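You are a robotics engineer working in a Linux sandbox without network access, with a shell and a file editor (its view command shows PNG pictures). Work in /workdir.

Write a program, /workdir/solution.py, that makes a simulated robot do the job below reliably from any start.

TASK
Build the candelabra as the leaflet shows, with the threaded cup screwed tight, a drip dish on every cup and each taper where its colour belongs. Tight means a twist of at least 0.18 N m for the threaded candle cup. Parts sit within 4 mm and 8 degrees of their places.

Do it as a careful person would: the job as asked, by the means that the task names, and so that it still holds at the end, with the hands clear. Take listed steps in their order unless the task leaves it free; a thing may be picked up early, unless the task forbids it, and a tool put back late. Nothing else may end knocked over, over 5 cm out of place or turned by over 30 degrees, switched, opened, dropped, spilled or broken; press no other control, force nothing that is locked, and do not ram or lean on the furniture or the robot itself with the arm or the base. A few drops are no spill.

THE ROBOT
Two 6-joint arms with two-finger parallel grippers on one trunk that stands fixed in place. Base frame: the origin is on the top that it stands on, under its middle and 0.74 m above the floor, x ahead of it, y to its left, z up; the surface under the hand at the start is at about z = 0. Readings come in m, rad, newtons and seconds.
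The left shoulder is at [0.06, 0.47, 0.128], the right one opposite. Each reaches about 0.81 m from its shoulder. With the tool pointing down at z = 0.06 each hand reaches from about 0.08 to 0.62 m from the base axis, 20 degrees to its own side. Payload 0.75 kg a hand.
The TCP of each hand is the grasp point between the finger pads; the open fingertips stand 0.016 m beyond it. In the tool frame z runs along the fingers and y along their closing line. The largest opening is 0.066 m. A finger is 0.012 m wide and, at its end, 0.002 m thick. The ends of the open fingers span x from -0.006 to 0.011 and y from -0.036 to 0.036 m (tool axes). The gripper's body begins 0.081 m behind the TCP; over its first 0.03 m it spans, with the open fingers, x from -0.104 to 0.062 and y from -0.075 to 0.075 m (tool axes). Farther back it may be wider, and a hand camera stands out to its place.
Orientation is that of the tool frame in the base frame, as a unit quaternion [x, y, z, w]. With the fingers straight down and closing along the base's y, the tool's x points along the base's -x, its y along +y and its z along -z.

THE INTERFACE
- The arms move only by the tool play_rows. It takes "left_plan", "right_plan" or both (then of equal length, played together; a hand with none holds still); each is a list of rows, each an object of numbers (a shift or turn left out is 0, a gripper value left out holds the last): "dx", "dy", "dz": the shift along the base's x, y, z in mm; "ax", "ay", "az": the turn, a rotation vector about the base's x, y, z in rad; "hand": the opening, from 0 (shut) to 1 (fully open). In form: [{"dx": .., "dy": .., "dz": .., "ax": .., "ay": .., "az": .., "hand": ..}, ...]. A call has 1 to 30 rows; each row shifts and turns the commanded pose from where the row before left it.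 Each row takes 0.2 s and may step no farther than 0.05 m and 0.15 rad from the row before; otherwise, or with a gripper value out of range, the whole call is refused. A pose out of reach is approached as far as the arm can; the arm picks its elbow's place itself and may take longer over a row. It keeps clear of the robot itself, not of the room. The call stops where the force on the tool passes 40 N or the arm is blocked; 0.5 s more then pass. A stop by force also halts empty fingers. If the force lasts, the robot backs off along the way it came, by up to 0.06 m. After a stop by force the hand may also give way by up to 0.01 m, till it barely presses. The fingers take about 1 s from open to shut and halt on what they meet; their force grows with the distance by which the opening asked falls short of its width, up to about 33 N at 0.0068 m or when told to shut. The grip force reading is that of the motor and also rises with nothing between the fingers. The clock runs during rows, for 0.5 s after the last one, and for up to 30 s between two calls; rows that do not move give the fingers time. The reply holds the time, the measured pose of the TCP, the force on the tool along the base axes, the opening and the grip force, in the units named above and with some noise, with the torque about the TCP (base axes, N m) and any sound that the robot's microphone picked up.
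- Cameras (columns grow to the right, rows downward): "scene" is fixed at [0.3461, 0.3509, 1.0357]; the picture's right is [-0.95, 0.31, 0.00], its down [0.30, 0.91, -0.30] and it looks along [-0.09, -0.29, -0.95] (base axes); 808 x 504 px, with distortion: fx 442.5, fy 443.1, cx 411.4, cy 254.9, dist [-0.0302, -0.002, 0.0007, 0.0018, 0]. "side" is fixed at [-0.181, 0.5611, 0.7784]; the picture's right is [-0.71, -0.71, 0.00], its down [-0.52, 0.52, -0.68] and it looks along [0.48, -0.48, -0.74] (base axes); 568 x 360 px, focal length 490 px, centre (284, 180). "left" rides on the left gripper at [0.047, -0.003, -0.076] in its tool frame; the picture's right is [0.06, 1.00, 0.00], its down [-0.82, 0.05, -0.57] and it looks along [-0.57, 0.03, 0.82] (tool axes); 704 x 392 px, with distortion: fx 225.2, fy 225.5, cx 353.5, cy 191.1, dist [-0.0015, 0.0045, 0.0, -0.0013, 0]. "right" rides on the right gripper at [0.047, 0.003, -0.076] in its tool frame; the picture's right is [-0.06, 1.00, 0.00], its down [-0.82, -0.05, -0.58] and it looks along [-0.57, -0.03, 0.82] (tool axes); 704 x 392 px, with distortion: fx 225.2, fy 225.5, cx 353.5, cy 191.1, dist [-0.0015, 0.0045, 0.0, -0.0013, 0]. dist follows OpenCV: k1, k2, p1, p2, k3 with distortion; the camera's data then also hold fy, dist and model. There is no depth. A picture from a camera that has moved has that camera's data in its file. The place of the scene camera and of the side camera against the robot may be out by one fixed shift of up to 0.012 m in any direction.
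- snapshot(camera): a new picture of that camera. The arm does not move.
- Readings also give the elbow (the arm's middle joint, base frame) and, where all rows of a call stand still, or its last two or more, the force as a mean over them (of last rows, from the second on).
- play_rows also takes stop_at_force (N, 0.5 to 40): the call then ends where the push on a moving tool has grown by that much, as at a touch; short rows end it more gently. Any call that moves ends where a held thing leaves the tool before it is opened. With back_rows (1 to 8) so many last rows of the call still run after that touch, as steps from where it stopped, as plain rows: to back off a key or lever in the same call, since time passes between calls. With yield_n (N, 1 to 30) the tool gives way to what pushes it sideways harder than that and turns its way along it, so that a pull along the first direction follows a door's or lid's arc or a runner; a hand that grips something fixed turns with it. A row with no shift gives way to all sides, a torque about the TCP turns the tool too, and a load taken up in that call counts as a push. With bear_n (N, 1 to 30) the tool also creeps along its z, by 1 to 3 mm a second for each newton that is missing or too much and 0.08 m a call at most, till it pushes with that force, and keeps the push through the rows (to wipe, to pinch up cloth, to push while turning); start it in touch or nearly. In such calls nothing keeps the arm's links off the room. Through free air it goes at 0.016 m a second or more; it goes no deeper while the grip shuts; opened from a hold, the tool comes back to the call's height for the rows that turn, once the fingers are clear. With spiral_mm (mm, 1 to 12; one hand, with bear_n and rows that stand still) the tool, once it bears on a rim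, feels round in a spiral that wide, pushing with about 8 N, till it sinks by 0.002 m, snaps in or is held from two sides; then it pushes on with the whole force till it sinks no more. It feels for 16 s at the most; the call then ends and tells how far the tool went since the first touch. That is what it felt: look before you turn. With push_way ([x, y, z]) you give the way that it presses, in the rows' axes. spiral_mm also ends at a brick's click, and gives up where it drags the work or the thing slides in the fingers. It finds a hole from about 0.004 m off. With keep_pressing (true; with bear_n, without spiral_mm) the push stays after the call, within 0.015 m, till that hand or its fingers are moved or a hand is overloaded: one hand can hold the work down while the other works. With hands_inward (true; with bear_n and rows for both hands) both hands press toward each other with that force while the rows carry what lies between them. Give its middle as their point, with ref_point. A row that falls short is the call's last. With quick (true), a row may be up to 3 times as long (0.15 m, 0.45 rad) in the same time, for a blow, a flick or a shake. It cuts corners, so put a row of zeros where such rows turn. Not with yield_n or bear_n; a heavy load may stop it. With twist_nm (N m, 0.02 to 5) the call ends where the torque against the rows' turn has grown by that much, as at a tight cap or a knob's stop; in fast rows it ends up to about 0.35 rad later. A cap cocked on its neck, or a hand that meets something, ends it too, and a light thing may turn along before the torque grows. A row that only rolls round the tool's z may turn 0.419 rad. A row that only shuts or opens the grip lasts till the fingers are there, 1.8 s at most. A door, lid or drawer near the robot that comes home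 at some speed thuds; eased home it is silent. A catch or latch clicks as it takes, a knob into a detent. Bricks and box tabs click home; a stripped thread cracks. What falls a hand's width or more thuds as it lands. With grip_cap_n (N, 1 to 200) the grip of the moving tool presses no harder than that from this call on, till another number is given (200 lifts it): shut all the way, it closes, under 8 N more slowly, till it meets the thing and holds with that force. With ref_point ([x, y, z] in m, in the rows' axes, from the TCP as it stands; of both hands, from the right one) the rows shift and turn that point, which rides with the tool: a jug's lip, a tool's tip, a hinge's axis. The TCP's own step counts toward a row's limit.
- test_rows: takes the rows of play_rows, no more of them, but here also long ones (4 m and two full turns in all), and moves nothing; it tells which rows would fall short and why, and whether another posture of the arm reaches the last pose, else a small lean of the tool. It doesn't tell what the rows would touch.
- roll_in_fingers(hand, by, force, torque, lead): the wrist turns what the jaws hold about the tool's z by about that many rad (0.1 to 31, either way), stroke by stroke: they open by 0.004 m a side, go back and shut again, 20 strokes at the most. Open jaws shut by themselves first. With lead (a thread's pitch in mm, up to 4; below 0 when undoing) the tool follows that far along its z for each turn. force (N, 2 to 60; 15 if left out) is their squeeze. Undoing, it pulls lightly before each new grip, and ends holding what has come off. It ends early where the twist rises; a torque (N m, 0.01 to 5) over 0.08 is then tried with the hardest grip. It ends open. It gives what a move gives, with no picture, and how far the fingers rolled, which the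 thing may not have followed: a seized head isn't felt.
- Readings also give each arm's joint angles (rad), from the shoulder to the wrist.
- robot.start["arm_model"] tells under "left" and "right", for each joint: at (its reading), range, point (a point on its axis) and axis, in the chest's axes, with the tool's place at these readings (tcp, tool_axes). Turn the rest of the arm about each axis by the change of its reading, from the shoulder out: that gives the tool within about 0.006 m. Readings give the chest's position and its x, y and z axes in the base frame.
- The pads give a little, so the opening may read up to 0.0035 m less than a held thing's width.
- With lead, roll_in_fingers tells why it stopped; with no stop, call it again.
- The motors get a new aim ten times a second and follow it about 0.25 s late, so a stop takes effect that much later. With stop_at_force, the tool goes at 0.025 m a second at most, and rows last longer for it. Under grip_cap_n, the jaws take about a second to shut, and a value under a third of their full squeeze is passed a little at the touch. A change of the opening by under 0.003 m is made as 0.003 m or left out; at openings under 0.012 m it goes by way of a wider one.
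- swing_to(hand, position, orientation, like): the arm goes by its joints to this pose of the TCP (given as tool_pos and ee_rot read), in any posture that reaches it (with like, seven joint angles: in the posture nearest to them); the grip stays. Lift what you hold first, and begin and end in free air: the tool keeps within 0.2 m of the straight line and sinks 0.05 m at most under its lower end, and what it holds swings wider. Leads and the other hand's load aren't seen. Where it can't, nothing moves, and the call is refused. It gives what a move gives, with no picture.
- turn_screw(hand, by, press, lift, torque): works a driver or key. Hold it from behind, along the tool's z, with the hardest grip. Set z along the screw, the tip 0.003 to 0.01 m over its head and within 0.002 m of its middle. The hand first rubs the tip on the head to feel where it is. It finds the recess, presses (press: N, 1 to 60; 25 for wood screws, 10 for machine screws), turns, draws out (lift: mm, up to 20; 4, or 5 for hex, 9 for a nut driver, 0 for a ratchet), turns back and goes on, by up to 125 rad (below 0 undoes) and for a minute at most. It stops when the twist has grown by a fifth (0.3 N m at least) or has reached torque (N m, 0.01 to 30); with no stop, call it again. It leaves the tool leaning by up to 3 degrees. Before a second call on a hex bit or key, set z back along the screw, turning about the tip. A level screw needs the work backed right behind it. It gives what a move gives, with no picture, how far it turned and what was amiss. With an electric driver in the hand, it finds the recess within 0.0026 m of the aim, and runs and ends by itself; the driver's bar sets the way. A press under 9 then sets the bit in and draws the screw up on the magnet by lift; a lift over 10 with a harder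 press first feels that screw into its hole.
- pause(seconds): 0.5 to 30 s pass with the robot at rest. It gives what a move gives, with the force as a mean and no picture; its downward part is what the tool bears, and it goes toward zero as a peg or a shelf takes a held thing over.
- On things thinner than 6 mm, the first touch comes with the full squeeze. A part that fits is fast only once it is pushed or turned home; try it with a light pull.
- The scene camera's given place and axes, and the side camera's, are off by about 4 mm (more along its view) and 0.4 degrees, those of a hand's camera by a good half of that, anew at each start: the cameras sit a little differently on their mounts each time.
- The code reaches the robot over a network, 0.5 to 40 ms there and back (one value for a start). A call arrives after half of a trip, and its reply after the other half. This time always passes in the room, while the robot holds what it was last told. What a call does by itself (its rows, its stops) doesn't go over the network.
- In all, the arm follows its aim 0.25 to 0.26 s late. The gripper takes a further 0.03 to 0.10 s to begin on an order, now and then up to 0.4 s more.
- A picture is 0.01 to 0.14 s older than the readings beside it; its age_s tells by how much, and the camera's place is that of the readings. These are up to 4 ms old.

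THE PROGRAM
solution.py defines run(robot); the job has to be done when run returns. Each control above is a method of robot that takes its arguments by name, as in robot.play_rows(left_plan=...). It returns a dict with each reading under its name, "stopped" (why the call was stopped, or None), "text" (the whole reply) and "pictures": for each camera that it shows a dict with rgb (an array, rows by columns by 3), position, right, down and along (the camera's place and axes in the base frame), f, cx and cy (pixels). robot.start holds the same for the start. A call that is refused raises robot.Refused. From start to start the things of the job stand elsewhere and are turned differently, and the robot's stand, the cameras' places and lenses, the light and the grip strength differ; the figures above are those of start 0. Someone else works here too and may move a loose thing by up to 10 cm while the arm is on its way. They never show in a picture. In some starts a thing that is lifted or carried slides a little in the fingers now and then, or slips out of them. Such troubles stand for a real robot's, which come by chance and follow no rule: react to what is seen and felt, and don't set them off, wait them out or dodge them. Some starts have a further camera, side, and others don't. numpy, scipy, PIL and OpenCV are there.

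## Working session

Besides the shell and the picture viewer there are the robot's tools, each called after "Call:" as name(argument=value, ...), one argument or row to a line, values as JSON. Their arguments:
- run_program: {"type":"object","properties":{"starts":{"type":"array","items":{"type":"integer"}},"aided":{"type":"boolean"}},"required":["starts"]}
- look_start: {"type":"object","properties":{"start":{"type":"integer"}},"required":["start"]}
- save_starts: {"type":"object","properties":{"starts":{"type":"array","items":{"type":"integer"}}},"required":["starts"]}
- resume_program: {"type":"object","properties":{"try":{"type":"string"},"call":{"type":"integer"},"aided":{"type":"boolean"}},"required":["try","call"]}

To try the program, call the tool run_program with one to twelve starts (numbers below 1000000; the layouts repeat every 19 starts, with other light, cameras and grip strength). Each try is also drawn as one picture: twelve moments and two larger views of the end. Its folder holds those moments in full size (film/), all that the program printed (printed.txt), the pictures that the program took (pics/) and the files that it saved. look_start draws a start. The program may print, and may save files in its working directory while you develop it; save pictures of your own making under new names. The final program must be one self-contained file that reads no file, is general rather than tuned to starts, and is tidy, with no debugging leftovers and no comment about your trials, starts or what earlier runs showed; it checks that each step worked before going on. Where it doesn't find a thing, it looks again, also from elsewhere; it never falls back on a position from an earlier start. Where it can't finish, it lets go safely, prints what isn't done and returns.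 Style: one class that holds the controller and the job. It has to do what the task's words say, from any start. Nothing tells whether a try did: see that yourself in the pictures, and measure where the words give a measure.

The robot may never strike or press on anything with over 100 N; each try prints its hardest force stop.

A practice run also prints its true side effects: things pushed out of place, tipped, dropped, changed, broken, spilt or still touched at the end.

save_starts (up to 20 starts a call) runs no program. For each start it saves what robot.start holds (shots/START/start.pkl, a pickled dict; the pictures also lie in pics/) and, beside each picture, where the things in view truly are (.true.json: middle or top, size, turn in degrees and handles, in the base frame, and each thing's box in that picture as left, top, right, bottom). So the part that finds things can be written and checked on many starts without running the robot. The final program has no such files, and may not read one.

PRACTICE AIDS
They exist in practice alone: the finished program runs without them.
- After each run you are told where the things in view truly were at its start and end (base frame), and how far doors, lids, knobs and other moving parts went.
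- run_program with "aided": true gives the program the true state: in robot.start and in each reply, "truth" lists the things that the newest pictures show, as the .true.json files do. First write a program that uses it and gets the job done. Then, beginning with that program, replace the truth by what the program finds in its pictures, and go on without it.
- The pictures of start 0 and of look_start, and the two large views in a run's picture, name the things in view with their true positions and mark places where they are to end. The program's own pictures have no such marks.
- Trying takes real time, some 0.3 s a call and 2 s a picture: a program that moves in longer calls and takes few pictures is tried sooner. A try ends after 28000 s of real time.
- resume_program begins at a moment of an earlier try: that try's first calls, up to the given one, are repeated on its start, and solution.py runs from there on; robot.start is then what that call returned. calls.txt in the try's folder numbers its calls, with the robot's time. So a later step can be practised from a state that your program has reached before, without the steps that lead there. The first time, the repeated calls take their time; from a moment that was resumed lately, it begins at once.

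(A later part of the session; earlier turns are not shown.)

```bash
cd /workdir && cat src/p4.py
```

```text
class CandelabraBuilder:
    """Controls the robot and builds the candelabra."""

    def __init__(self, robot):
        self.robot = robot
        self.state, self.covariance = np.zeros(0), np.zeros((0, 0))
        self.hands = [self.new_hand(name) for name in ("left", "right")]
        self.fixed_cameras = [self.new_body(name, local=camera_pose(picture), spreads=spread(8, 8, 0.5, 0.5))
                              for name, picture in robot.start["pictures"].items() if name in ("scene", "side")]
        self.things = [self.new_body(kind, colour=colour) for kind, colour in THINGS]
        self.trunk = self.new_body("trunk", local=np.eye(4))
        self.foot = self.named("foot")[0]
        self.post = self.new_body("post", self.foot, shift(0, 0, 88 * MM), spread(0, spin=30), "brass")
        self.things.append(self.post)
        self.steps = self.leaflet_steps()
        self.mirages, self.arranged = [], False

    # What is known: the poses of hands, cameras and things, in one filter.

    def new_states(self, spreads):
        index = slice(len(self.state), len(self.state) + len(spreads))
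        self.state = np.pad(self.state, (0, len(spreads)))
        self.covariance = np.pad(self.covariance, (0, len(spreads)))
        self.covariance[index, index] = np.diag(spreads ** 2)
        return index

    def new_body(self, kind, parent=None, local=None, spreads=np.zeros(6), colour=None):
        """A camera or thing at a pose in its parent's frame; without a pose it is yet to be found."""
        return Record(index=self.new_states(spreads), kind=kind, parent=parent, local=local, colour=colour,
                      last_seen=None, fallen=False)

    def new_hand(self, name):
        start = self.robot.start
        shoulder = np.add(start["chest position"], start["arm_model"][name]["point"][1])
        hand = Record(index=self.new_states(ARM_SPREAD), kind="hand", name=name, parent=None, shoulder=shoulder,
                      senses=np.array([-1, 1, 1, -1, 1, -1]) if name == "left" else np.ones(6), angles=None,
                      backlash=np.zeros(6), lead=np.zeros(6), bias=np.zeros(6), grasp=None, free_height=0.0)
        self.state[hand.index][BACKLASH] = 0.002
        hand.fingers = [self.new_body(kind, hand) for kind in ("first finger", "second finger")]
        self.read(hand, start)
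        hand.command = hand.reading
        mount = inverse(arm_chain(shoulder, hand.angles)[0]) @ camera_pose(start["pictures"][name])
        hand.camera = self.new_body(name, hand, mount, spread(4, 4, 0.2, 0.2))
        return hand

    def named(self, kind, colour=None):
        return [thing for thing in self.things if thing.kind == kind and colour in (None, thing.colour)]

    @staticmethod
    def lineage(body):
        """The body and all that it rests on."""
        bodies = [body]
        while bodies[-1].parent is not None:
            bodies.append(bodies[-1].parent)
        return bodies

    def is_built(self, thing):
        return any(body is self.foot for body in self.lineage(thing))

    def known(self):
        return [thing for thing in self.things
                if all(body.kind == "hand" or body.local is not None for body in self.lineage(thing))]

    @staticmethod
    def joint_errors(hand, angles):
        """The matrix that gives the errors of the joints from the first states of an arm."""
        sag = np.eye(6)[:, 1:5] * gravity_load(*arm_chain(hand.shoulder, angles))
        return np.hstack([np.eye(6), sag, -np.diag(hand.backlash), np.eye(6)])

    def true_chain(self, hand):
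        errors = self.state[hand.index]
        angles = hand.angles + hand.joint_errors @ errors[:BASE.start]
        tool, points, axes = arm_chain(hand.shoulder + errors[BASE], angles)
        return tool @ shift(*errors[TOOL]), points, axes

    def pose_of(self, body):
        if body is None:
            return np.eye(4)
        if body.kind == "hand":
            return self.true_chain(body)[0]
        return self.pose_of(body.parent) @ nudged(body.local, self.state[body.index])

    def jacobian_of(self, body):
        """How a body's pose changes with the state."""
        jacobian = np.zeros((6, len(self.state)))
        if body.kind == "hand":
            tool, points, axes = self.true_chain(body)
            jacobian[:, body.index] = np.hstack([arm_jacobian(tool, points, axes) @ body.joint_errors,
                                                 np.eye(6)[:, :3], both(tool)[:, :3]])
            return jacobian
        parent = self.pose_of(body.parent)
        if body.parent is not None:
            jacobian = carry((self.pose_of(body) - parent)[:3, 3]) @ self.jacobian_of(body.parent)
        jacobian[:, body.index] += both(parent)
        return jacobian

    def seen_from(self, camera, body):
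        """A body's pose in the frame of a camera, and how that changes with the state."""
        eye, pose = self.pose_of(camera), self.pose_of(body)
        jacobian = self.jacobian_of(body) - carry((pose - eye)[:3, 3]) @ self.jacobian_of(camera)
        return inverse(eye) @ pose, both(eye).T @ jacobian

    def attach(self, body, parent, pose, spreads):
        """Starts the estimate of a body anew, at a pose in the base frame."""
        body.parent, body.local = parent, inverse(self.pose_of(parent)) @ pose
        self.state[body.index] = self.covariance[body.index] = self.covariance[:, body.index] = 0
        self.loosen(body, spreads)

    def loosen(self, body, spreads):
        self.covariance[body.index, body.index] += np.diag(spreads ** 2)

    def absorb(self, camera, body, fit):
        """Corrects the state by a fitted pose, trusting it no further than the shape's model goes."""
        sight = fit.pose[:3, 3]
        floor = np.diag(spread(0.15, 0.15, 0.25, 0.25) ** 2) * (400 if body.kind in ("rack", "leaflet") else 1)
        floor[:3, :3] += 0.008 ** 2 * np.outer(sight, sight) + 0.0005 ** 2 * (sight @ sight) * np.eye(3)
        soften = np.linalg.inv(np.eye(6) + fit.weight @ floor)
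        weight, pull, before = soften @ fit.weight, soften @ fit.pull, self.state
        for _ in range(3):
            pose, jacobian = self.seen_from(camera, body)
            shared = self.covariance @ jacobian.T
            gain = shared @ np.linalg.inv(np.eye(6) + weight @ jacobian @ shared)
            self.state = before + gain @ (pull + weight @ (difference(fit.pose, pose) + jacobian @ (self.state - before)))
        self.covariance = self.covariance - gain @ weight @ shared.T
        self.covariance = (self.covariance + self.covariance.T) / 2

    # Looking.

    def view_of(self, camera):
        view = make_view(self.robot.snapshot(camera=camera.kind)["pictures"][camera.kind])
        view.camera, view.fits = camera, {}
        return view

    def screens(self, view):
        """What may hide something else from the view, by the id of each body."""
        to_camera = inverse(self.pose_of(view.camera))
        bodies = self.known() + (view.camera.parent.fingers if view.camera.parent else [])
        return {id(body): screen(shape_of(body.kind), to_camera @ self.pose_of(body)) for body in bodies}

    def confirm(self, view, body, screens=None):
        """Fits a known body to the view and, if it is there, learns from it."""
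        others = [faces for key, faces in (screens or self.screens(view)).items() if key != id(body)]
        pose, jacobian = self.seen_from(view.camera, body)
        fit = view.fits[id(body)] = align(view, colour_map(view, body.colour), shape_of(body.kind), pose,
                                          jacobian @ self.covariance @ jacobian.T, others)
        if fit is not None:
            fit.good = fit.agreement > 0.55 and fit.table < 0.35 and fit.colour > 0.15
            if fit.good:
                self.absorb(view.camera, body, fit)
        return fit is not None and fit.good

    def study(self, view, first=()):
        """Confirms the known things in a view, those given and the largest first."""
        to_camera = inverse(self.pose_of(view.camera))

        def apparent_size(thing):
            shape = shape_of(thing.kind)
            points = moved(to_camera @ self.pose_of(thing), shape.cloud[::10])
            return in_picture(view, points).mean() * min(shape.radius, 0.07) / np.linalg.norm(points.mean(axis=0))

        sizes = {id(thing): apparent_size(thing) for thing in self.known()}
        things = [thing for thing in self.known() if sizes[id(thing)] * view.focal[0] > 12
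                  and (thing is not self.post or self.post_turn_known())]
        things.sort(key=lambda thing: (thing.kind in ("leaflet", "rack"), id(thing) not in map(id, first), -sizes[id(thing)]))
        for _ in range(2):
            screens = self.screens(view)
            things = [thing for thing in things if not self.confirm(view, thing, screens)]

    def post_turn_known(self):
        return self.covariance[self.post.index, self.post.index][5, 5] < (10 * DEGREE) ** 2

    def shows(self, view, thing):
        """Whether the view bore out a thing, judged together with what is built on the same foot."""
        built = self.is_built(thing)
        fits = [view.fits.get(id(other)) for other in self.known()
                if other is thing or built and self.is_built(other)]
        return sum(fit.size * (1 if fit.good else -1) for fit in fits if fit is not None) > 0

    def look(self, hand, *wanted):
        """Takes a picture with a hand's camera, which has to show the wanted things about where they should be."""
        view = self.view_of(hand.camera)
        roots = [self.foot if self.is_built(thing) else thing for thing in wanted]
        self.study(view, roots)
        for thing, root in zip(wanted, roots):
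            for doubt in (3, 9):
                if not self.shows(view, thing):
                    self.loosen(root, self.doubt_about(root, doubt))
                    self.study(view, [root])
            if not self.shows(view, thing) and root.parent is None:
                self.mirages.append((root.kind, self.pose_of(root)[:3, 3]))
                self.lose(root)
                raise RuntimeError(f"the {root.kind} isn't where it was")
        return view

    def doubt_about(self, thing, size):
        """How a thing may have moved unseen, by about `size` mm."""
        if thing.parent is not None and thing.parent.kind == "hand":
            return np.array([size * MM, 0.1 * size * MM, size * MM, 0.5 * size * DEGREE, 2 * size * DEGREE, 0.5 * size * DEGREE])
        return self.resting_spread(thing, self.pose_of(thing), size, size / 2) * [1, 1, 0, 0.3, 0.3, 1]

    def missing(self):
        return [thing for thing in self.things if thing.local is None]

    def lose(self, thing, fallen=False):
        """Gives up the estimate of a thing's pose."""
        thing.last_seen, thing.fallen = self.pose_of(thing)[:3, 3], thing.fallen or fallen
        thing.parent = thing.local = None
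        if thing is self.foot:
            self.loosen(self.post, spread(0, spin=30))

    def claim(self, view, least=0.62):
        """Searches a view for all things that are missing; a camera far away isn't believed twice about a place."""
        for thing in self.missing():
            for score, fit, pose in self.detect(view, thing):
                mirage = any(kind == thing.kind and np.linalg.norm(place - pose[:3, 3]) < 0.02 for kind, place in self.mirages)
                if score > least and fit.agreement > 0.3 and not (mirage and fit.pose[2, 3] > 0.25):
                    self.attach(thing, None, pose, self.resting_spread(thing, pose, 60, 15))
                    self.absorb(view.camera, thing, fit)
                    break

    def detect(self, view, thing):
        """Searches the whole table in the view for things of one kind; gives the poses, best first."""
        eye, shape = self.pose_of(view.camera), shape_of(thing.kind)
        screens = self.screens(view)
        if thing.kind == "taper":
            screens.pop(id(self.named("rack")[0]), None)
        free = np.ones(view.size[::-1], np.float32)
        for faces in screens.values():
            for corners in project(view, np.dstack([faces.flat, np.ones(faces.flat.shape[:2])])):
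                cv2.fillConvexPoly(free, np.int32(np.clip(corners, -4000, 4000) * 8), 0, shift=3)
        colours, found, screens = colour_map(view, thing.colour) * free, [], list(self.screens(view).values())
        for rests in rests_of(thing.kind, thing.fallen):
            for pose in likely_poses(view, inverse(eye), colours, thing.kind, rests, 10):
                prior = both(eye).T @ np.diag(self.resting_spread(thing, pose, 4, 3) ** 2) @ both(eye)
                fit = align(view, colours, shape, inverse(eye) @ pose, prior, screens)
                if fit is not None:
                    found.append((fit.score, fit, eye @ fit.pose))
        return sorted(found, key=lambda entry: -entry[0])

    @staticmethod
    def resting_spread(thing, pose, across, spin):
        """How well a thing on the table is known; round things that stand upright have no spin."""
        if thing.kind == "taper":
            return spread(across, 1, 1.5, spin * (pose[2, 2] < 0.9))
        spins = thing.kind in ("long arm", "short arm", "rack", "leaflet") or pose[2, 2] < 0.9
        return spread(across, 0.2, 0.2 if pose[2, 2] > 0.9 else 3, spin * spins)

    def read(self, hand, reply):
        """Takes in a hand's readings."""
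        hand.reading = shift(*reply[hand.name + "_tool_pos"])
        hand.reading[:3, :3] = Rotation.from_quat(reply[hand.name + "_ee_rot"]).as_matrix()
        angles = np.array(reply[hand.name + "_joint angles"])[[0, 1, 3, 4, 5, 6]] * hand.senses
        tool, points, axes = arm_chain(hand.shoulder, angles)
        weights = np.array([12, 12, 12, 1.4, 1.4, 1.4])
        jacobian = arm_jacobian(tool, points, axes) * weights[:, None]
        angles += np.linalg.solve(jacobian.T @ jacobian + np.eye(6), jacobian.T @ (weights * difference(hand.reading, tool)))
        if hand.angles is not None:
            step = angles - hand.angles
            hand.backlash = np.clip(hand.backlash + step / 0.005, -1, 1)
            wander = np.arange(hand.index.start, hand.index.stop)[WANDER]
            kept = np.exp(-np.linalg.norm(step) / 0.5 - np.minimum(np.abs(step), 0.005) * 6)
            self.state[wander] *= kept
            self.covariance[wander] *= kept[:, None]
            self.covariance[:, wander] *= kept
            self.covariance[wander, wander] += (1 - kept ** 2) * ARM_SPREAD[WANDER] ** 2
        hand.angles, hand.joint_errors = angles, self.joint_errors(hand, angles)
        hand.gap = reply[hand.name + "_finger_gap"]
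        for finger, side in zip(hand.fingers, (1, -1)):
            finger.local = shift(0, side * hand.gap / 2, 0)
```

```bash
cd /workdir && cat src/p5.py
```

```text
    # Moving.  A move that goes wrong raises RuntimeError, from which the job recovers.

    def play(self, hand, poses, opening=None, touching=False, **options):
        """Commands the tool through poses; tells whether nothing stopped it, as only a `touching` move may be."""
        twists = []
        for before, after in zip([hand.command, *poses], poses):
            twist = difference(after, before)
            count = int(max(np.linalg.norm(twist[:3]) / 0.048, np.linalg.norm(twist[3:]) / 0.14)) + 1
            twists += [twist / count] * count
        rows = [dict(zip(("dx", "dy", "dz", "ax", "ay", "az"), map(float, twist * ROW_UNITS))) for twist in twists]
        if opening is not None:
            rows[0]["hand"] = min(opening * MM / FULL_OPENING, 1.0)
        for first in range(0, len(rows), 30):
            if not self.accept(hand, self.robot.play_rows(**{hand.name + "_plan": rows[first:first + 30]}, **options)):
                if touching:
                    return False
                raise RuntimeError(f"the {hand.name} arm was stopped on its way")
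        hand.command = poses[-1]
        return True

    def accept(self, hand, reply):
        """Takes in the reply to a hand's move; tells whether the move went as commanded."""
        for each in self.hands:
            self.read(each, reply)
        stopped = reply["stopped"] or "out of reach" in reply["text"]
        if stopped:
            self.note("accept", reply["stopped"] or "out of reach")
            hand.command, hand.lead = hand.reading, -hand.bias
        part = self.part_in(hand)
        if part and hand.grasp and (not self.holds(hand) or "left the tool" in str(reply["stopped"])):
            self.lose(part, fallen=True)
            hand.grasp = None
            raise RuntimeError(f"the {part.kind} slipped out of the fingers")
        return not stopped

    def part_in(self, hand):
        return next((thing for thing in self.things if thing.parent is hand), None)

    @staticmethod
    def holds(hand):
        return -5 < hand.gap / MM - hand.grasp.width < 4

    def follow(self, hand, postures, **options):
        """Moves through joint readings, leading each joint by its friction."""
        aims = []
        for before, after in zip([hand.angles, *postures], postures):
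            hand.lead = np.where(np.abs(after - before) > 0.0004, JOINT_FRICTION * np.sign(after - before), hand.lead)
            aims += [angles + hand.bias + hand.lead for angles in ([after] if aims else [before, after])]
        if self.play(hand, [arm_chain(hand.shoulder, aim)[0] for aim in aims], **options) and not options.get("touching"):
            hand.bias = np.clip(aims[-1] - hand.lead - hand.angles, -0.08, 0.08)

    def angles_for(self, hand, tool):
        """The joint readings at which the tool truly has this pose."""
        errors = self.state[hand.index]
        angles = arm_angles(hand.shoulder + errors[BASE], tool @ shift(*-errors[TOOL]))
        angles = angles - self.joint_errors(hand, angles) @ errors[:BASE.start]
        backlash = np.clip(hand.backlash + (angles - hand.angles) / 0.005, -1, 1)
        return angles + errors[BACKLASH] * (backlash - hand.backlash)

    def glide(self, hand, tool, step=12 * MM, **options):
        """Moves the tool along a straight line."""
        start = self.pose_of(hand)
        twist = difference(tool, start)
        count = int(max(np.linalg.norm(twist[:3]) / step, np.linalg.norm(twist[3:]) / 0.06)) + 1
        postures = [self.angles_for(hand, nudged(start, twist * (row + 1) / count)) for row in range(count)]
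        self.follow(hand, postures, **options)

    def reach(self, hand, tool, tolerance=1.2 * MM):
        """Glides to a pose in free air and makes up for what the soft joints fall short."""
        for _ in range(4):
            self.glide(hand, tool)
            if np.linalg.norm(difference(tool, self.pose_of(hand))[:3]) < tolerance:
                break

    def trim(self, hand, offset):
        """Shifts the tool a little, coming in from the same side each time so that the joints stick alike."""
        goal = shift(*offset) @ hand.command
        sideways = np.cross([0, 0, 1], goal[:3, 3] - hand.shoulder)
        back = 3 * MM * sideways / np.linalg.norm(sideways) + [0, 0, 8 * MM]
        self.play(hand, [shift(*share * back) @ goal for share in (1, 1, 0.4, 0, 0)])

    def sink(self, hand, depth, sideways=(0, 0)):
        """Lowers the tool slowly without turning its aim."""
        shares = np.linspace(0, 1, int(depth / (2.5 * MM)) + 2)[1:]
        poses = [shift(*share * np.r_[sideways, -depth]) @ hand.command for share in shares]
        self.play(hand, poses, touching=True)

    def rise(self, hand, height):
        """Lifts the tool straight up, as far as the arm's reach allows."""
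        while height > 5 * MM and self.angles_for(hand, shift(0, 0, height) @ self.pose_of(hand))[2] < 0.35:
            height -= 5 * MM
        self.glide(hand, shift(0, 0, height) @ self.pose_of(hand))

    def set_opening(self, hand, opening):
        self.play(hand, [hand.command], opening, touching=True, grip_cap_n=GRIP_FORCE)

    def travel(self, hand, tool, opening=None):
        """Takes the tool to a pose by a way that keeps clear of everything known."""
        postures = self.free_way(hand, self.angles_for(hand, tool), opening)
        if postures is None:
            raise RuntimeError(f"the {hand.name} arm has no free way")
        hand.free_height = 0.0
        self.follow(hand, postures, opening=opening)
        hand.free_height = tool[2, 3]

    # Planning.

    def layout(self):
        """The kind and pose of everything that isn't in a hand, by id."""
        return {id(thing): (thing.kind, self.pose_of(thing)) for thing in [*self.known(), self.trunk]
                if self.lineage(thing)[-1].kind != "hand"}

    @staticmethod
    def obstacles(layout, without=None, extra=np.zeros((0, 3))):
        clouds = [moved(pose, shape_of(kind).cloud) for key, (kind, pose) in layout.items() if key != id(without)]
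        return cKDTree(np.vstack([extra, *clouds]), balanced_tree=False)

    def other(self, hand):
        return self.hands[hand is self.hands[0]]

    def arm_shell(self, hand):
        """Points on the outside of an arm as it stands."""
        tool, points, _ = self.true_chain(hand)
        spheres = np.vstack([placed(tool, hand_spheres(66)), link_spheres(points)])
        return np.vstack([spheres[:, :3] + spheres[:, 3:] * way for way in (*np.eye(3), *-np.eye(3))])

    def free_way(self, hand, goal, opening):
        """Postures, one to a row, that lead to the goal without touching anything."""
        obstacles = self.obstacles(self.layout(), extra=self.arm_shell(self.other(hand)))
        spheres = hand_spheres(max(int(hand.gap / MM), opening or 0))
        for thing in self.known():
            if self.lineage(thing)[-1] is hand:
                cloud = moved(inverse(self.pose_of(hand)) @ self.pose_of(thing), shape_of(thing.kind).cloud[::4])
                spheres = np.vstack([spheres, np.c_[cloud, np.zeros(len(cloud))]])
        errors = hand.joint_errors @ self.state[hand.index][:BASE.start]

        def room(angles):
            tool, points, _ = arm_chain(hand.shoulder, angles + errors)
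            arm = np.vstack([placed(tool, spheres), link_spheres(points)])
            return clearance(obstacles, arm, min(headroom(arm), 0.035))

        start, random = hand.angles, np.random.default_rng(0)
        ends = [arm_chain(hand.shoulder, angles)[0] for angles in (start, goal)]
        ways = [[start, goal]]
        for scale in np.linspace(0.2, 1.0, 120):
            lifts = random.normal([0, 0, 0.1, 0, 0, 0], [0.07, 0.07, 0.06, 0.15, 0.15, 0.15], (2, 6)) * scale
            vias = [arm_angles(hand.shoulder, nudged(end, lift)) for end, lift in zip(ends, lifts)]
            vias.append(arm_angles(hand.shoulder, nudged(arm_chain(hand.shoulder, (start + goal) / 2)[0], lifts.sum(axis=0))))
            ways += [[start, *chosen, goal] for chosen in (vias[:1], vias[1:2], vias[2:], vias[:2])
                     if all(strain(hand, via) < np.inf for via in chosen)]
        ways.sort(key=lambda way: sum(self.rows_between(*leg) for leg in zip(way, way[1:])))
        rooms = room(start), room(goal)
        for wanted in (0.03, 0.018, 0.01):
            for way in ways:
                postures = np.vstack([np.linspace(before, after, int(self.rows_between(before, after)) + 2)[1:]
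                                      for before, after in zip(way, way[1:])])
                checks = np.vstack([postures[:-1], (postures + np.vstack([start, postures[:-1]])) / 2])
                if all(room(angles) > min(wanted, *(end - 3 * MM + 0.004 * self.rows_between(angles, fixed)
                                                    for end, fixed in zip(rooms, (start, goal))))
                       for angles in random.permutation(checks)):
                    return list(postures)
        return None

    @staticmethod
    def rows_between(before, after):
        """Enough rows for a move of the joints that no row is too long or turns too far."""
        step = np.abs(after - before)
        return max(np.linalg.norm(step * [0.65, 0.65, 0.5, 0.15, 0.2, 0]) / 0.04, np.linalg.norm(step) / 0.095)

    def postures_for(self, hand, tools):
        """About the joint readings for poses of the tool, good enough to judge them by."""
        return arm_angles(hand.shoulder, tools) - self.state[hand.index][:6]

    def site(self, kind, pose, grasps, lift, obstacles):
        """The ways to take or leave a part at a pose: for each hand and grasp, a bound on the cost and the best way."""
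        tools = pose @ spins_of(kind)[None] @ np.array([grasp.pose for grasp in grasps])[:, None]
        slant = np.where(tools[..., 2, 2] < -0.45, 4 * tools[..., 2, 1] ** 2, np.inf)
        costs = np.array([slant + sum(strain(hand, self.postures_for(hand, shift(0, 0, z) @ tools)) for z in (0, lift))
                          for hand in self.hands])

        @lru_cache(maxsize=None)
        def best(side, index):
            hand, spheres, result = self.hands[side], hand_spheres(grasps[index].opening), (np.inf, None)
            for spin in np.argsort(costs[side, index]):
                cost, tool = costs[side, index, spin], tools[index, spin]
                if cost >= result[0]:
                    break
                swept = np.vstack([placed(shift(0, 0, z) @ tool, spheres) for z in (0, 0.012, lift / 2, lift)])
                if headroom(swept) < -1.5 * MM or headroom(swept[swept[:, 3] > 0]) < 2 * MM:
                    continue
                links = link_spheres(arm_chain(hand.shoulder, arm_angles(hand.shoulder, tool))[1])
                room = clearance(surface_of(kind), placed(inverse(pose), swept), 10 * MM) + 1.5 * MM
                room = clearance(obstacles, np.vstack([swept, links]), room)
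                if room > 3 * MM:
                    result = min(result, (cost + 3 * np.exp(-room / (4 * MM)), tool), key=lambda way: way[0])
            return result

        return Record(pose=pose, grasps=grasps, bounds=costs.min(axis=2), best=best)

    def transfer(self, part, source, target, seating=False):
        """The best way to take a part from one site to another with one hand, if there is any."""
        dislikes = np.array([grasp.dislike for grasp in source.grasps])
        bounds, best = dislikes + source.bounds / 2 + target.bounds, Record(cost=np.inf)
        for side, index in zip(*np.unravel_index(np.argsort(bounds, axis=None), bounds.shape)):
            if bounds[side, index] >= best.cost:
                break
            first, take = source.best(side, index)
            second, give = target.best(side, index) if take is not None else (np.inf, None)
            if dislikes[index] + first / 2 + second < best.cost:
                best = Record(cost=dislikes[index] + first / 2 + second, hand=self.hands[side], part=part, take=take,
                              grasp=source.grasps[index], source=source.pose, seating=seating,
                              target=give @ inverse(take) @ source.pose)
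        return best if best.cost < np.inf else None

    def free_spots(self, kind, obstacles):
        """Places on the table with room around them for a part: some that both hands reach, and some for each."""
        spots = np.array([shift(x, y, 0) for x in np.arange(0.08, 0.56, 0.02) for y in np.arange(-0.46, 0.47, 0.02)])
        flat = cKDTree(obstacles.data[obstacles.data[:, 2] < 0.3, :2])
        room = flat.query(spots[:, :2, 3])[0] - np.abs(shape_of(kind).vertices[:, :2]).max()
        tools = spots[:, None] @ np.array([spin @ shift(0, 0, 0.05) @ pointing(tilt * DEGREE)
                                           for spin in spins_of("cup")[::4] for tilt in (10, 35)])
        left, right = (strain(hand, self.postures_for(hand, tools)).min(axis=1) for hand in self.hands)
        crowding = np.where(room > 0.025, 40 * np.maximum(0.08 - room, 0) + 2 * np.abs(spots[:, 1, 3]), np.inf)
        chosen = []
        for cost in [left + right] * 6 + [3 * left, 3 * right] * 3:
            if (cost + crowding).min() < np.inf:
                chosen.append(spots[np.argmin(cost + crowding)])
                crowding[np.linalg.norm((spots - chosen[-1])[:, :2, 3], axis=1) < 0.06] = np.inf
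        return chosen

    @staticmethod
    def stands(kind, spots, tilt=0):
        """Poses in which a part may be set down at the spots, tilted by so many degrees."""
        rest = grounded(kind, turn(tilt * DEGREE, 0, 0))
        yaws = range(0, 360, 45) if tilt else range(0, 180, 45) if kind.endswith("arm") else (0,)
        return [spot @ turn(0, 0, yaw * DEGREE) @ rest for spot in spots for yaw in yaws]

    def route(self, part, seat, lift, layout, stops):
        """Transfers that bring a part to its seat, with so many stops on the table; None if there are none."""
        @lru_cache(maxsize=None)
        def site(place, purpose):
            return self.site(part.kind, poses[place], grasps_of(part.kind, purpose), HOVER, obstacles)

        @lru_cache(maxsize=None)
        def leg(start, end):
            purposes = ("carry", "turn") if upright[start] and upright[end] else ("turn",)
            return next(filter(None, (self.transfer(part, site(start, each), site(end, each)) for each in purposes)), None)

        @lru_cache(maxsize=None)
        def last(start):
            return upright[start] and self.transfer(part, site(start, final), goal, seating=True)

        poses, obstacles = [layout[id(part)][1]], self.obstacles(layout, without=part)
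        final = "screw" if part.kind == "cup" else "carry"
        goal = self.site(part.kind, seat, grasps_of(part.kind, final), lift, obstacles)
        if stops:
            spots = self.free_spots(part.kind, obstacles)
            poses += self.stands(part.kind, spots)
            poses += self.stands(part.kind, spots[::2], max(RESTS[part.kind][:2])) if poses[0][2, 2] < 0.9 else []
        upright, places = [pose[2, 2] > 0.9 for pose in poses], range(1, len(poses))
        routes = [[[last(0)]],
                  ([leg(0, stop), last(stop)] for stop in places if last(stop)),
                  ([leg(0, first), leg(first, stop), last(stop)] for first in places if leg(0, first)
                   for stop in islice(filter(last, places), 3))][stops]
        return min(islice(filter(all, routes), 8), key=self.cost_of, default=None)

    @staticmethod
    def cost_of(route):
        return sum(leg.cost + 2 for leg in route)
```

```bash
cd /workdir && cat src/p6.py; cat src/dev.py
```

```text
    def leaflet_steps(self):
        """What goes where, in the leaflet's order; `entry` is how far above its seat a part meets its holder."""
        def step(kind, holder, place, entry, play, colour=None):
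            lift = entry + (34 if holder is self.post and kind != "cup" else 20)
            return Record(kind=kind, colour=colour, holder=holder, place=place, entry=entry * MM, lift=lift * MM,
                          play=play * MM, part=None)

        long_arm, short_arm, cup = (self.named(kind)[0] for kind in ("long arm", "short arm", "cup"))
        steps = [step("long arm", self.post, np.eye(4), 68, 1.2),
                 step("bead", self.post, shift(0, 0, 18 * MM), 50, 1.0),
                 step("short arm", self.post, shift(0, 0, 42 * MM) @ turn(0, 0, np.pi / 2), 26, 1.2),
                 step("collar", self.post, shift(0, 0, 60 * MM), 8, 1.0),
                 step("cup", self.post, shift(0, 0, 70 * MM), 12, 0.6)]
        cups = [(long_arm, 110, "blue"), (long_arm, -110, "blue"), (short_arm, 80, "pink"), (short_arm, -80, "pink"),
                (cup, 0, "cream")]
        steps += [step("dish", holder, shift(x * MM, 0, 20 * MM), 26, 0.65) for holder, x, _ in cups]
        return steps + [step("taper", holder, shift(x * MM, 0, 22 * MM), 24, 0.45, colour) for holder, x, colour in cups]

    def next_move(self, steps, layout, used):
        """Of the steps that the leaflet lets be next, the hardest one that can be done, and the best route for it."""
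        steps = [step for step in steps if step.kind == steps[0].kind][:1 if steps[0].kind == "dish" else None]
        for stops in range(3):
            moves = []
            for step in steps:
                seat = layout[id(step.holder)][1] @ step.place
                parts = [part for part in self.named(step.kind, step.colour) if id(part) in layout and id(part) not in used]
                routes = list(filter(None, (self.route(part, seat, step.lift, layout, stops) for part in parts)))
                moves += [(step, min(routes, key=self.cost_of))] if routes else []
            if moves:
                return max(moves, key=lambda move: self.cost_of(move[1]))
        return steps[0], None

    def steps_left(self):
        return [step for step in self.steps if step.part is None]

    def built_ids(self):
        return {id(thing) for thing in self.things if self.is_built(thing)}

    def rehearse(self, layout, limit):
        """The cost of all steps that are left, gone through in the mind; infinite if one can't be done."""
        layout, steps, used, cost = dict(layout), self.steps_left(), self.built_ids(), 0
        while steps:
            step, route = self.next_move(steps, layout, used)
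            if route is None:
                return np.inf
            used.add(id(route[-1].part))
            around = self.obstacles({key: entry for key, entry in layout.items() if key not in used})
            room = around.query(moved(route[-1].target, shape_of(step.kind).cloud), distance_upper_bound=0.1)[0].min()
            cost += self.cost_of(route) + 30 * np.exp(-room / (8 * MM))
            if cost >= limit or room < 10 * MM:
                return np.inf
            layout[id(route[-1].part)] = step.kind, route[-1].target
            steps = [other for other in steps if other is not step]
        return cost

    # Finding things.

    @staticmethod
    def lookout(hand, inward, radius, height):
        """A pose with the fingers down, `inward` degrees round from straight ahead of the shoulder."""
        way = -np.sign(hand.shoulder[1]) * inward * DEGREE
        return shift(*hand.shoulder[:2], height) @ turn(0, 0, way) @ shift(radius, 0, 0) @ pointing(0)

    def stand_aside(self, hand):
        aside = self.lookout(hand, -30, 0.19, 0.28)
        if np.linalg.norm((self.pose_of(hand) - aside)[:3, 3]) > 0.05:
            self.travel(hand, aside)

    def take_turn(self, hand):
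        """Clears the other hand out of the way."""
        self.stand_aside(self.other(hand))

    def viewpoints(self, hand, point, distance):
        """Poses from which the hand's camera sees a point well, with the fingertips `distance` short of it."""
        obstacles, options = self.obstacles(self.layout()), []
        for azimuth in range(0, 360, 20):
            for tilt in (10, 27, 45):
                tool = shift(*point) @ turn(0, 0, azimuth * DEGREE) @ pointing(tilt * DEGREE) @ shift(0, 0, -FINGERTIP - distance)
                cost = strain(hand, self.postures_for(hand, tool)) + ((tilt - 27) / 25) ** 2
                if cost < np.inf and clearance(obstacles, placed(tool, hand_spheres(66)), 0.03) > 0.02:
                    options.append((cost, tool))
        return [tool for _, tool in sorted(options, key=lambda option: option[0])]

    def calibrate_camera(self, hand, view):
        """Finds where a hand's camera sits from the fingertips that it shows."""
        tips = [self.new_body(finger.kind + "tip", hand, finger.local, colour="dark") for finger in hand.fingers]
        for _ in range(3):
            for tip in tips:
                self.confirm(view, tip, {None: screen(shape_of(tip.kind), np.eye(4))})

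    def scan(self, camera, least=0.62):
        """Takes a picture, and searches it for what is missing."""
        view, leaflet = self.view_of(camera), self.named("leaflet")[0]
        self.study(view)
        fit = view.fits.get(id(leaflet))
        if fit is not None and not fit.good:
            local, leaflet.local = leaflet.local, None
            self.claim(view, least)
            leaflet.local = local if leaflet.local is None else leaflet.local
        else:
            self.claim(view, least)
        return view

    def survey(self):
        """Looks the table over with all cameras."""
        for hand in self.hands:
            self.stand_aside(hand)
        for camera in self.fixed_cameras:
            self.scan(camera)
        for hand in self.hands:
            for inward in (20, 70):
                self.travel(hand, self.lookout(hand, inward, 0.22, 0.27))
                self.calibrate_camera(hand, self.scan(hand.camera))
            self.stand_aside(hand)

    def lacking(self):
        return [thing for thing in self.missing() if thing.kind not in ("leaflet", "rack")]

    def cameras_for_search(self):
        """Brings one camera after the other into place: near where a thing was last seen, then all over the table."""
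        places = [thing.last_seen * [1, 1, 0] for thing in self.lacking() if thing.last_seen is not None]
        for hand in self.hands:
            if any(np.linalg.norm(self.pose_of(hand)[:2, 3] - place[:2]) < 0.15 for place in places):
                yield hand.camera
        for hand in self.hands:
            self.stand_aside(hand)
        yield from self.fixed_cameras
        for place in places + [np.array([x, y, 0]) for x in (0.2, 0.45) for y in (-0.3, 0, 0.3)]:
            for hand in self.hands:
                for tool in self.viewpoints(hand, place + [0, 0, 0.1], 0.12)[:1]:
                    if self.part_in(hand) is None:
                        self.take_turn(hand)
                        self.travel(hand, tool)
                        yield hand.camera

    def search(self):
        """Looks for the parts that are missing till all are found, the second time round in any attitude."""
        for least in (0.62, 0.52):
            for camera in self.cameras_for_search() if self.lacking() else ():
                self.scan(camera, least)
                if not self.lacking():
                    return
            for thing in self.lacking():
                thing.fallen = True

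    def find_post_turn(self):
        """Looks at the square post from close by with both hands to learn how it is turned."""
        for hand in self.hands:
            for tool in self.viewpoints(hand, moved(self.pose_of(self.post), [0, 0, 0.075]), 0.04)[:1]:
                self.take_turn(hand)
                self.travel(hand, tool)
                view = self.look(hand, self.foot)
                if not self.post_turn_known():
                    self.fit_post_turn(view)
        if not self.post_turn_known():
            raise RuntimeError("the post can't be seen")
        self.arranged = False

    def fit_post_turn(self, view):
        """Tries all turns of the post, judged by the long arm once that is on it."""
        witness = self.steps[0].part or self.post
        screens = [faces for key, faces in self.screens(view).items() if key not in (id(witness), id(self.post))]
        pose, jacobian = self.seen_from(view.camera, self.foot)
        prior = carry(88 * MM * pose[:3, 2]) @ jacobian
        prior = prior @ self.covariance @ prior.T + both(pose) @ np.diag(spread(0.3, 0.3, 0, 5) ** 2) @ both(pose).T
        fits = [align(view, colour_map(view, "brass"), shape_of(witness.kind),
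                      pose @ shift(0, 0, 88 * MM) @ turn(0, 0, yaw * DEGREE), prior, screens) for yaw in range(0, 180, 9)]
        best = max(filter(None, fits), key=lambda fit: fit.support, default=None)
        if best:
            yaw = np.arctan2(*(inverse(pose) @ best.pose)[1::-1, 0])
            self.attach(self.post, self.foot, self.pose_of(self.foot) @ shift(0, 0, 88 * MM) @ turn(0, 0, yaw), spread(0, spin=5))
            self.confirm(view, witness)

    # The job.

    def arrange(self):
        """Chooses how the arms go on the square post; moves the foot if the job can't be done where it stands."""
        layout, foot, built = self.layout(), self.pose_of(self.foot), self.built_ids()
        around = self.obstacles({key: entry for key, entry in layout.items() if key not in built})
        offsets = [np.zeros(3)] + [radius * way for radius in (0.04, 0.08, 0.13) for way in ring(1, 0, 12)]
        offsets.sort(key=lambda offset: np.linalg.norm(offset) + 0.6 * np.linalg.norm((foot[:3, 3] + offset)[:2] - BEST_STAND))
        for offset in [np.zeros(3)] + [offset for offset in offsets if offset.any()]:
            stand, leg = shift(*offset) @ foot, None
            there = {key: (kind, shift(*offset) @ pose if key in built else pose) for key, (kind, pose) in layout.items()}
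            if offset.any():
                if around.query(moved(stand, shape_of("foot").cloud))[0].min() < 15 * MM:
                    continue
                leg = self.shifting(offset, layout)
            screwing = self.site("cup", stand @ shift(0, 0, 158 * MM), grasps_of("cup", "screw"), self.steps[4].lift, around)
            if offset.any() and leg is None or screwing.bounds.min() > 3:
                continue
            best, chosen = np.inf, None
            for quarter in (0,) if self.steps[0].part else (0, 1):
                post = there[id(self.post)][1] @ turn(0, 0, quarter * np.pi / 2)
                cost = self.rehearse({**there, id(self.post): ("post", post)}, best)
                self.note("arrange", offset, quarter, cost, screwing.bounds.min())
                if cost < best:
                    best, chosen = cost, quarter
            if chosen is not None:
                self.post.local = self.post.local @ turn(0, 0, chosen * np.pi / 2)
                if leg:
                    self.pick(leg)
                    self.set_down(leg)
                break
        self.arranged = True

    def shifting(self, offset, layout):
        """The best way to move the foot by an offset without turning it."""
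        foot, obstacles = self.pose_of(self.foot), self.obstacles(layout, without=self.foot)
        source = self.site("foot", foot, grasps_of("foot", "carry"), HOVER, obstacles)

        def best(side, index):
            tool = shift(*offset) @ source.best(side, index)[1]
            postures = self.postures_for(self.hands[side], np.array([tool, shift(0, 0, HOVER) @ tool]))
            return strain(self.hands[side], postures).sum(), tool

        return self.transfer(self.foot, source, Record(bounds=0, best=best))

    def pick(self, leg):
        """Takes a part and lifts it."""
        hand, part = leg.hand, leg.part
        self.take_turn(hand)
        self.travel(hand, shift(0, 0, HOVER) @ leg.take, leg.grasp.opening)
        self.loosen(part, self.doubt_about(part, 1))
        for height in (20 * MM, 0):
            self.look(hand, part)
            change = difference(self.pose_of(part), leg.source)
            if np.linalg.norm(change[:3]) > 12 * MM:
                raise RuntimeError(f"the {part.kind} has moved")
            self.reach(hand, shift(0, 0, height) @ self.pose_of(part) @ inverse(leg.source) @ leg.take)
        self.set_opening(hand, 0)
        hand.grasp = leg.grasp
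        self.note("grip", part.kind, hand.gap * 1000)
        if not self.holds(hand):
            self.let_go(hand)
            self.loosen(part, self.doubt_about(part, 5))
            raise RuntimeError(f"the fingers missed the {part.kind}")
        held = inverse(self.pose_of(hand)) @ self.pose_of(part)
        held[1, 3] -= moved(held @ inverse(leg.source) @ leg.take @ inverse(leg.grasp.pose), leg.grasp.point)[1]
        self.attach(part, hand, self.pose_of(hand) @ held, np.array([1.2 * MM, 0.4 * MM, 1.2 * MM, 1.5 * DEGREE, 2 * DEGREE, 1.5 * DEGREE]))
        self.rise(hand, HOVER)
        self.look(hand, part)

    def let_go(self, hand):
        opening, hand.grasp = hand.grasp.opening - 4, None
        self.set_opening(hand, opening)

    def tool_for(self, hand, pose):
        """The tool's pose at which the held part has the given one."""
        return pose @ inverse(self.pose_of(self.part_in(hand))) @ self.pose_of(hand)

    def set_down(self, leg):
        """Sets the held part down on the table."""
        hand, part = leg.hand, leg.part
        self.travel(hand, self.tool_for(hand, shift(0, 0, HOVER) @ leg.target))
        self.loosen(part, self.doubt_about(part, 0.7))
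        self.look(hand, part)
        self.reach(hand, self.tool_for(hand, shift(0, 0, 8 * MM) @ leg.target))
        self.sink(hand, (self.pose_of(part) - leg.target)[2, 3] + 2.5 * MM)
        self.note("down", difference(self.pose_of(part), leg.target))
        rest = shift(*(self.pose_of(part) - leg.target)[:2, 3], 0) @ leg.target
        self.let_go(hand)
        if part is self.foot:
            rest = self.pose_of(part)
            rest = shift(*rest[:2, 3], 0) @ turn(0, 0, np.arctan2(*rest[1::-1, 0]))
            self.loosen(self.post, spread(0, spin=3))
        self.attach(part, None, rest, self.resting_spread(part, rest, 3, 3))
        part.fallen = part.fallen or part.kind == "cup"
        if 0.5 < rest[2, 2] < 0.98:
            self.lose(part)
        self.rise(hand, HOVER)
        if part.local is not None:
            self.look(hand, part)

    def put_aside(self, hand):
        """Sets down what a hand holds at a free spot, as upright as it can."""
        part, obstacles = self.part_in(hand), self.obstacles(self.layout())
        grasp = Record(**{**vars(hand.grasp), "pose": inverse(self.pose_of(part)) @ self.pose_of(hand)})
        for tilt in (0, *RESTS.get(part.kind, ())):
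            for stand in self.stands(part.kind, self.free_spots(part.kind, obstacles), tilt):
                tool = self.site(part.kind, stand, [grasp], HOVER, obstacles).best(int(hand is self.hands[1]), 0)[1]
                if tool is not None:
                    return self.set_down(Record(hand=hand, part=part, target=tool @ inverse(grasp.pose)))
        raise RuntimeError(f"there is no room to set the {part.kind} down")

    def seat(self, leg, step):
        """Brings the held part to its seat and lets go of it there."""
        hand, part, holder = leg.hand, leg.part, step.holder
        place = inverse(leg.frame) @ leg.target

        def seat(height):
            return self.pose_of(holder) @ shift(0, 0, height) @ place

        def miss(height):
            return difference(seat(height), self.pose_of(part))

        self.travel(hand, self.tool_for(hand, seat(step.lift)))
        self.loosen(part, self.doubt_about(part, 0.7))
        self.loosen(self.foot, spread(1.5))
        self.look(hand, part, holder)
        self.reach(hand, self.tool_for(hand, seat(step.entry + 12 * MM)), 2 * MM)
        for attempt in range(12):
            self.line_up(hand, step, seat)
            self.sink(hand, 5 * MM - miss(step.entry)[2])
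            self.note("lowered", miss(step.entry))
            self.loosen(part, self.doubt_about(part, 0.5))
            self.loosen(self.foot, spread(0.5))
            self.look(hand, part, holder)
            self.note("entered", miss(step.entry))
            if miss(step.entry)[2] > 2.8 * MM or part.kind == "cup":
                break
            self.trim(hand, [0, 0, 8 * MM])
        else:
            raise RuntimeError(f"the {part.kind} doesn't go into its place")
        if part.kind == "cup":
            self.tighten(hand)
        else:
            for _ in range(8):
                error = miss(0)
                self.note("down", error)
                if error[2] > -0.8 * MM:
                    break
                self.sink(hand, min(1.2 * MM - error[2], 20 * MM), 0.6 * error[:2])
            self.loosen(part, self.doubt_about(part, 0.5))
            self.look(hand, part, holder)
            self.note("seated", miss(0))
        self.let_go(hand)
        self.attach(part, holder, seat(0), spread(0.6, 0.6, 1.5, 2 * part.kind.endswith("arm")))
        self.loosen(self.foot, spread(1.5))
        self.loosen(self.post, spread(0, spin=1.5))
        step.part = part
        self.rise(hand, HOVER)
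        self.look(hand, part)
        self.note("left", miss(0))

    def line_up(self, hand, step, seat):
        """Steers the held part by eye till it hangs just over the place where it meets its holder."""
        part = self.part_in(hand)

        def miss():
            return difference(seat(step.entry + 3.5 * MM), self.pose_of(part))

        def lined_up():
            return np.hypot(*miss()[:2]) < step.play and abs(miss()[2]) < 2 * MM

        for _ in range(10):
            self.look(hand, part, step.holder)
            error = miss()
            self.note("line", error)
            if np.hypot(*error[3:5]) > 2.5 * DEGREE or np.hypot(*error[:2]) > 4 * MM or (
                    abs(error[5]) > 2 * DEGREE and part.kind.endswith("arm")):
                self.glide(hand, self.tool_for(hand, seat(step.entry + 8 * MM)), step=4 * MM)
            elif lined_up():
                return
            for _ in range(5):
                self.trim(hand, 0.7 * miss()[:3])
                self.note("   trim", miss())
                if lined_up():
                    break
        raise RuntimeError(f"the {part.kind} can't be lined up")

    def tighten(self, hand):
        grasp, hand.grasp = hand.grasp, None
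        for _ in range(4):
            reply = self.robot.roll_in_fingers(hand=hand.name, by=25, force=15, torque=TIGHTENING_TORQUE, lead=1.25)
            self.accept(hand, reply)
            self.note(reply["text"])
            if reply["stopped"]:
                break
        hand.command, hand.grasp = hand.reading, grasp

    def note(self, *values):
        pass

    def recover(self):
        """Gets the hands up and empty after something went wrong."""
        for hand in self.hands:
            if self.pose_of(hand)[2, 3] < hand.free_height - 10 * MM:
                self.rise(hand, hand.free_height - self.pose_of(hand)[2, 3])
        for hand in self.hands:
            if self.part_in(hand):
                self.search()
                self.take_turn(hand)
                self.put_aside(hand)

    def advance(self):
        """Does a step, or the next thing on the way to it."""
        self.recover()
        self.search()
        if self.foot.local is None:
            raise RuntimeError("the foot isn't found")
        if not self.post_turn_known():
            self.find_post_turn()
        if not self.arranged:
            self.arrange()
        step, route = self.next_move(self.steps_left(), self.layout(), self.built_ids())
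        if route is None:
            self.arranged = False
            raise RuntimeError(f"no {step.kind} can be brought to its place")
        leg = route[0]
        leg.frame = self.pose_of(step.holder)
        self.note("leg", step.kind, leg.hand.name, len(route), leg.cost, np.degrees(np.arccos(-leg.take[2, 2])))
        self.pick(leg)
        if leg.seating:
            self.seat(leg, step)
        else:
            self.set_down(leg)

    def work(self):
        tries, left = 0, len(self.steps_left())
        while self.steps_left() and tries < 10:
            try:
                self.advance()
            except RuntimeError as trouble:
                print(f"Trouble: {trouble}.")
                self.note("TROUBLE", trouble)
            tries, left = (tries + 1 if len(self.steps_left()) == left else 0), len(self.steps_left())

    def build(self):
        self.survey()
        self.work()
        self.recover()
        for hand in self.hands:
            self.stand_aside(hand)


def run(robot):
    CandelabraBuilder(robot).build()


# ---- development tail
import pickle, time, traceback, os
def fmt(v):
    if isinstance(v,np.ndarray) and v.shape==(6,): return '[%.1f %.1f %.1f | %.1f %.1f %.1f]'%(*(v[:3]*1000),*np.degrees(v[3:]))
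    if isinstance(v,np.ndarray): return str(np.round(v,3).tolist())
    return '%.2f'%v if isinstance(v,float) else str(v)
LOG=open('log.txt','w');RESUME=None
class Tap:
    def __init__(s,robot): s.r=robot;s.start=robot.start;s.n=0;s.t=0;s.Refused=robot.Refused;s.calls=[];s.last=None
    def __getattr__(s,name):
        def call(**kw):
            s.n+=1;r=getattr(s.r,name)(**kw);s.t=r.get('time_s',s.t);s.last=r
            s.calls.append((s.n,name,kw,{k:v for k,v in r.items() if k!='pictures'}))
            return r
        return call
def say(*v):
    LOG.write('%d %.0fs '%(TAP.n,TAP.t)+' '.join(map(fmt,v))+'\n');LOG.flush()
class Dev(CandelabraBuilder):
    def note(s,*v): s.flush();say(*v)
    def dump(s): return {k:x for k,x in s.__dict__.items() if k not in('robot','pending')}
    def view_of(s,camera):
        s.flush();v=super().view_of(camera);pic=dict(TAP.last['pictures'][camera.kind]);pic['rgb']=cv2.imencode('.png',pic['rgb'])[1]
        pickle.dump((s.dump(),camera,pic,TAP.last.get('truth')),open('look%03d.pkl'%TAP.n,'wb'));s.pending=(TAP.n,v,TAP.last.get('truth'));return v
    def flush(s):
        if not getattr(s,'pending',None): return
        n,v,T=s.pending;s.pending=None
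        LOG.write('   look %d %s: '%(n,v.camera.kind)+' '.join('%s%s%.0f'%(t.kind[:3],'+' if v.fits[id(t)].good else '!',v.fits[id(t)].agreement*100) for t in s.things if v.fits.get(id(t)))+(' MISSING '+','.join(t.kind for t in s.missing()) if s.missing() else '')+'\n')
    def play(s,*a,**k): s.flush();return super().play(*a,**k)
    def advance(s):
        pickle.dump(s.dump(),open('chk%03d.pkl'%TAP.n,'wb'));say('CHK');return super().advance()
def run(robot):
    global TAP
    TAP=Tap(robot);t0=time.time();c0=time.process_time()
    try:
        if RESUME:
            b=Dev.__new__(Dev);d=pickle.load(open(RESUME[0],'rb'));b.__dict__.update(d[0] if isinstance(d,tuple) else d);b.robot=TAP;TAP.n=RESUME[1];b.survey=lambda:None
            del b.survey;AGAIN(b)
        else: b=Dev(TAP);MAIN(b)
        b.flush()
    except Exception: say(traceback.format_exc());print(traceback.format_exc()[-600:])
    pickle.dump(TAP.calls,open('calls.pkl','wb'));pickle.dump(b.dump(),open('end.pkl','wb'))
    say('real %.0f cpu %.0f'%(time.time()-t0,time.process_time()-c0))
def MAIN(b): b.build()
def AGAIN(b): b.work();b.recover();[b.stand_aside(h) for h in b.hands]
```

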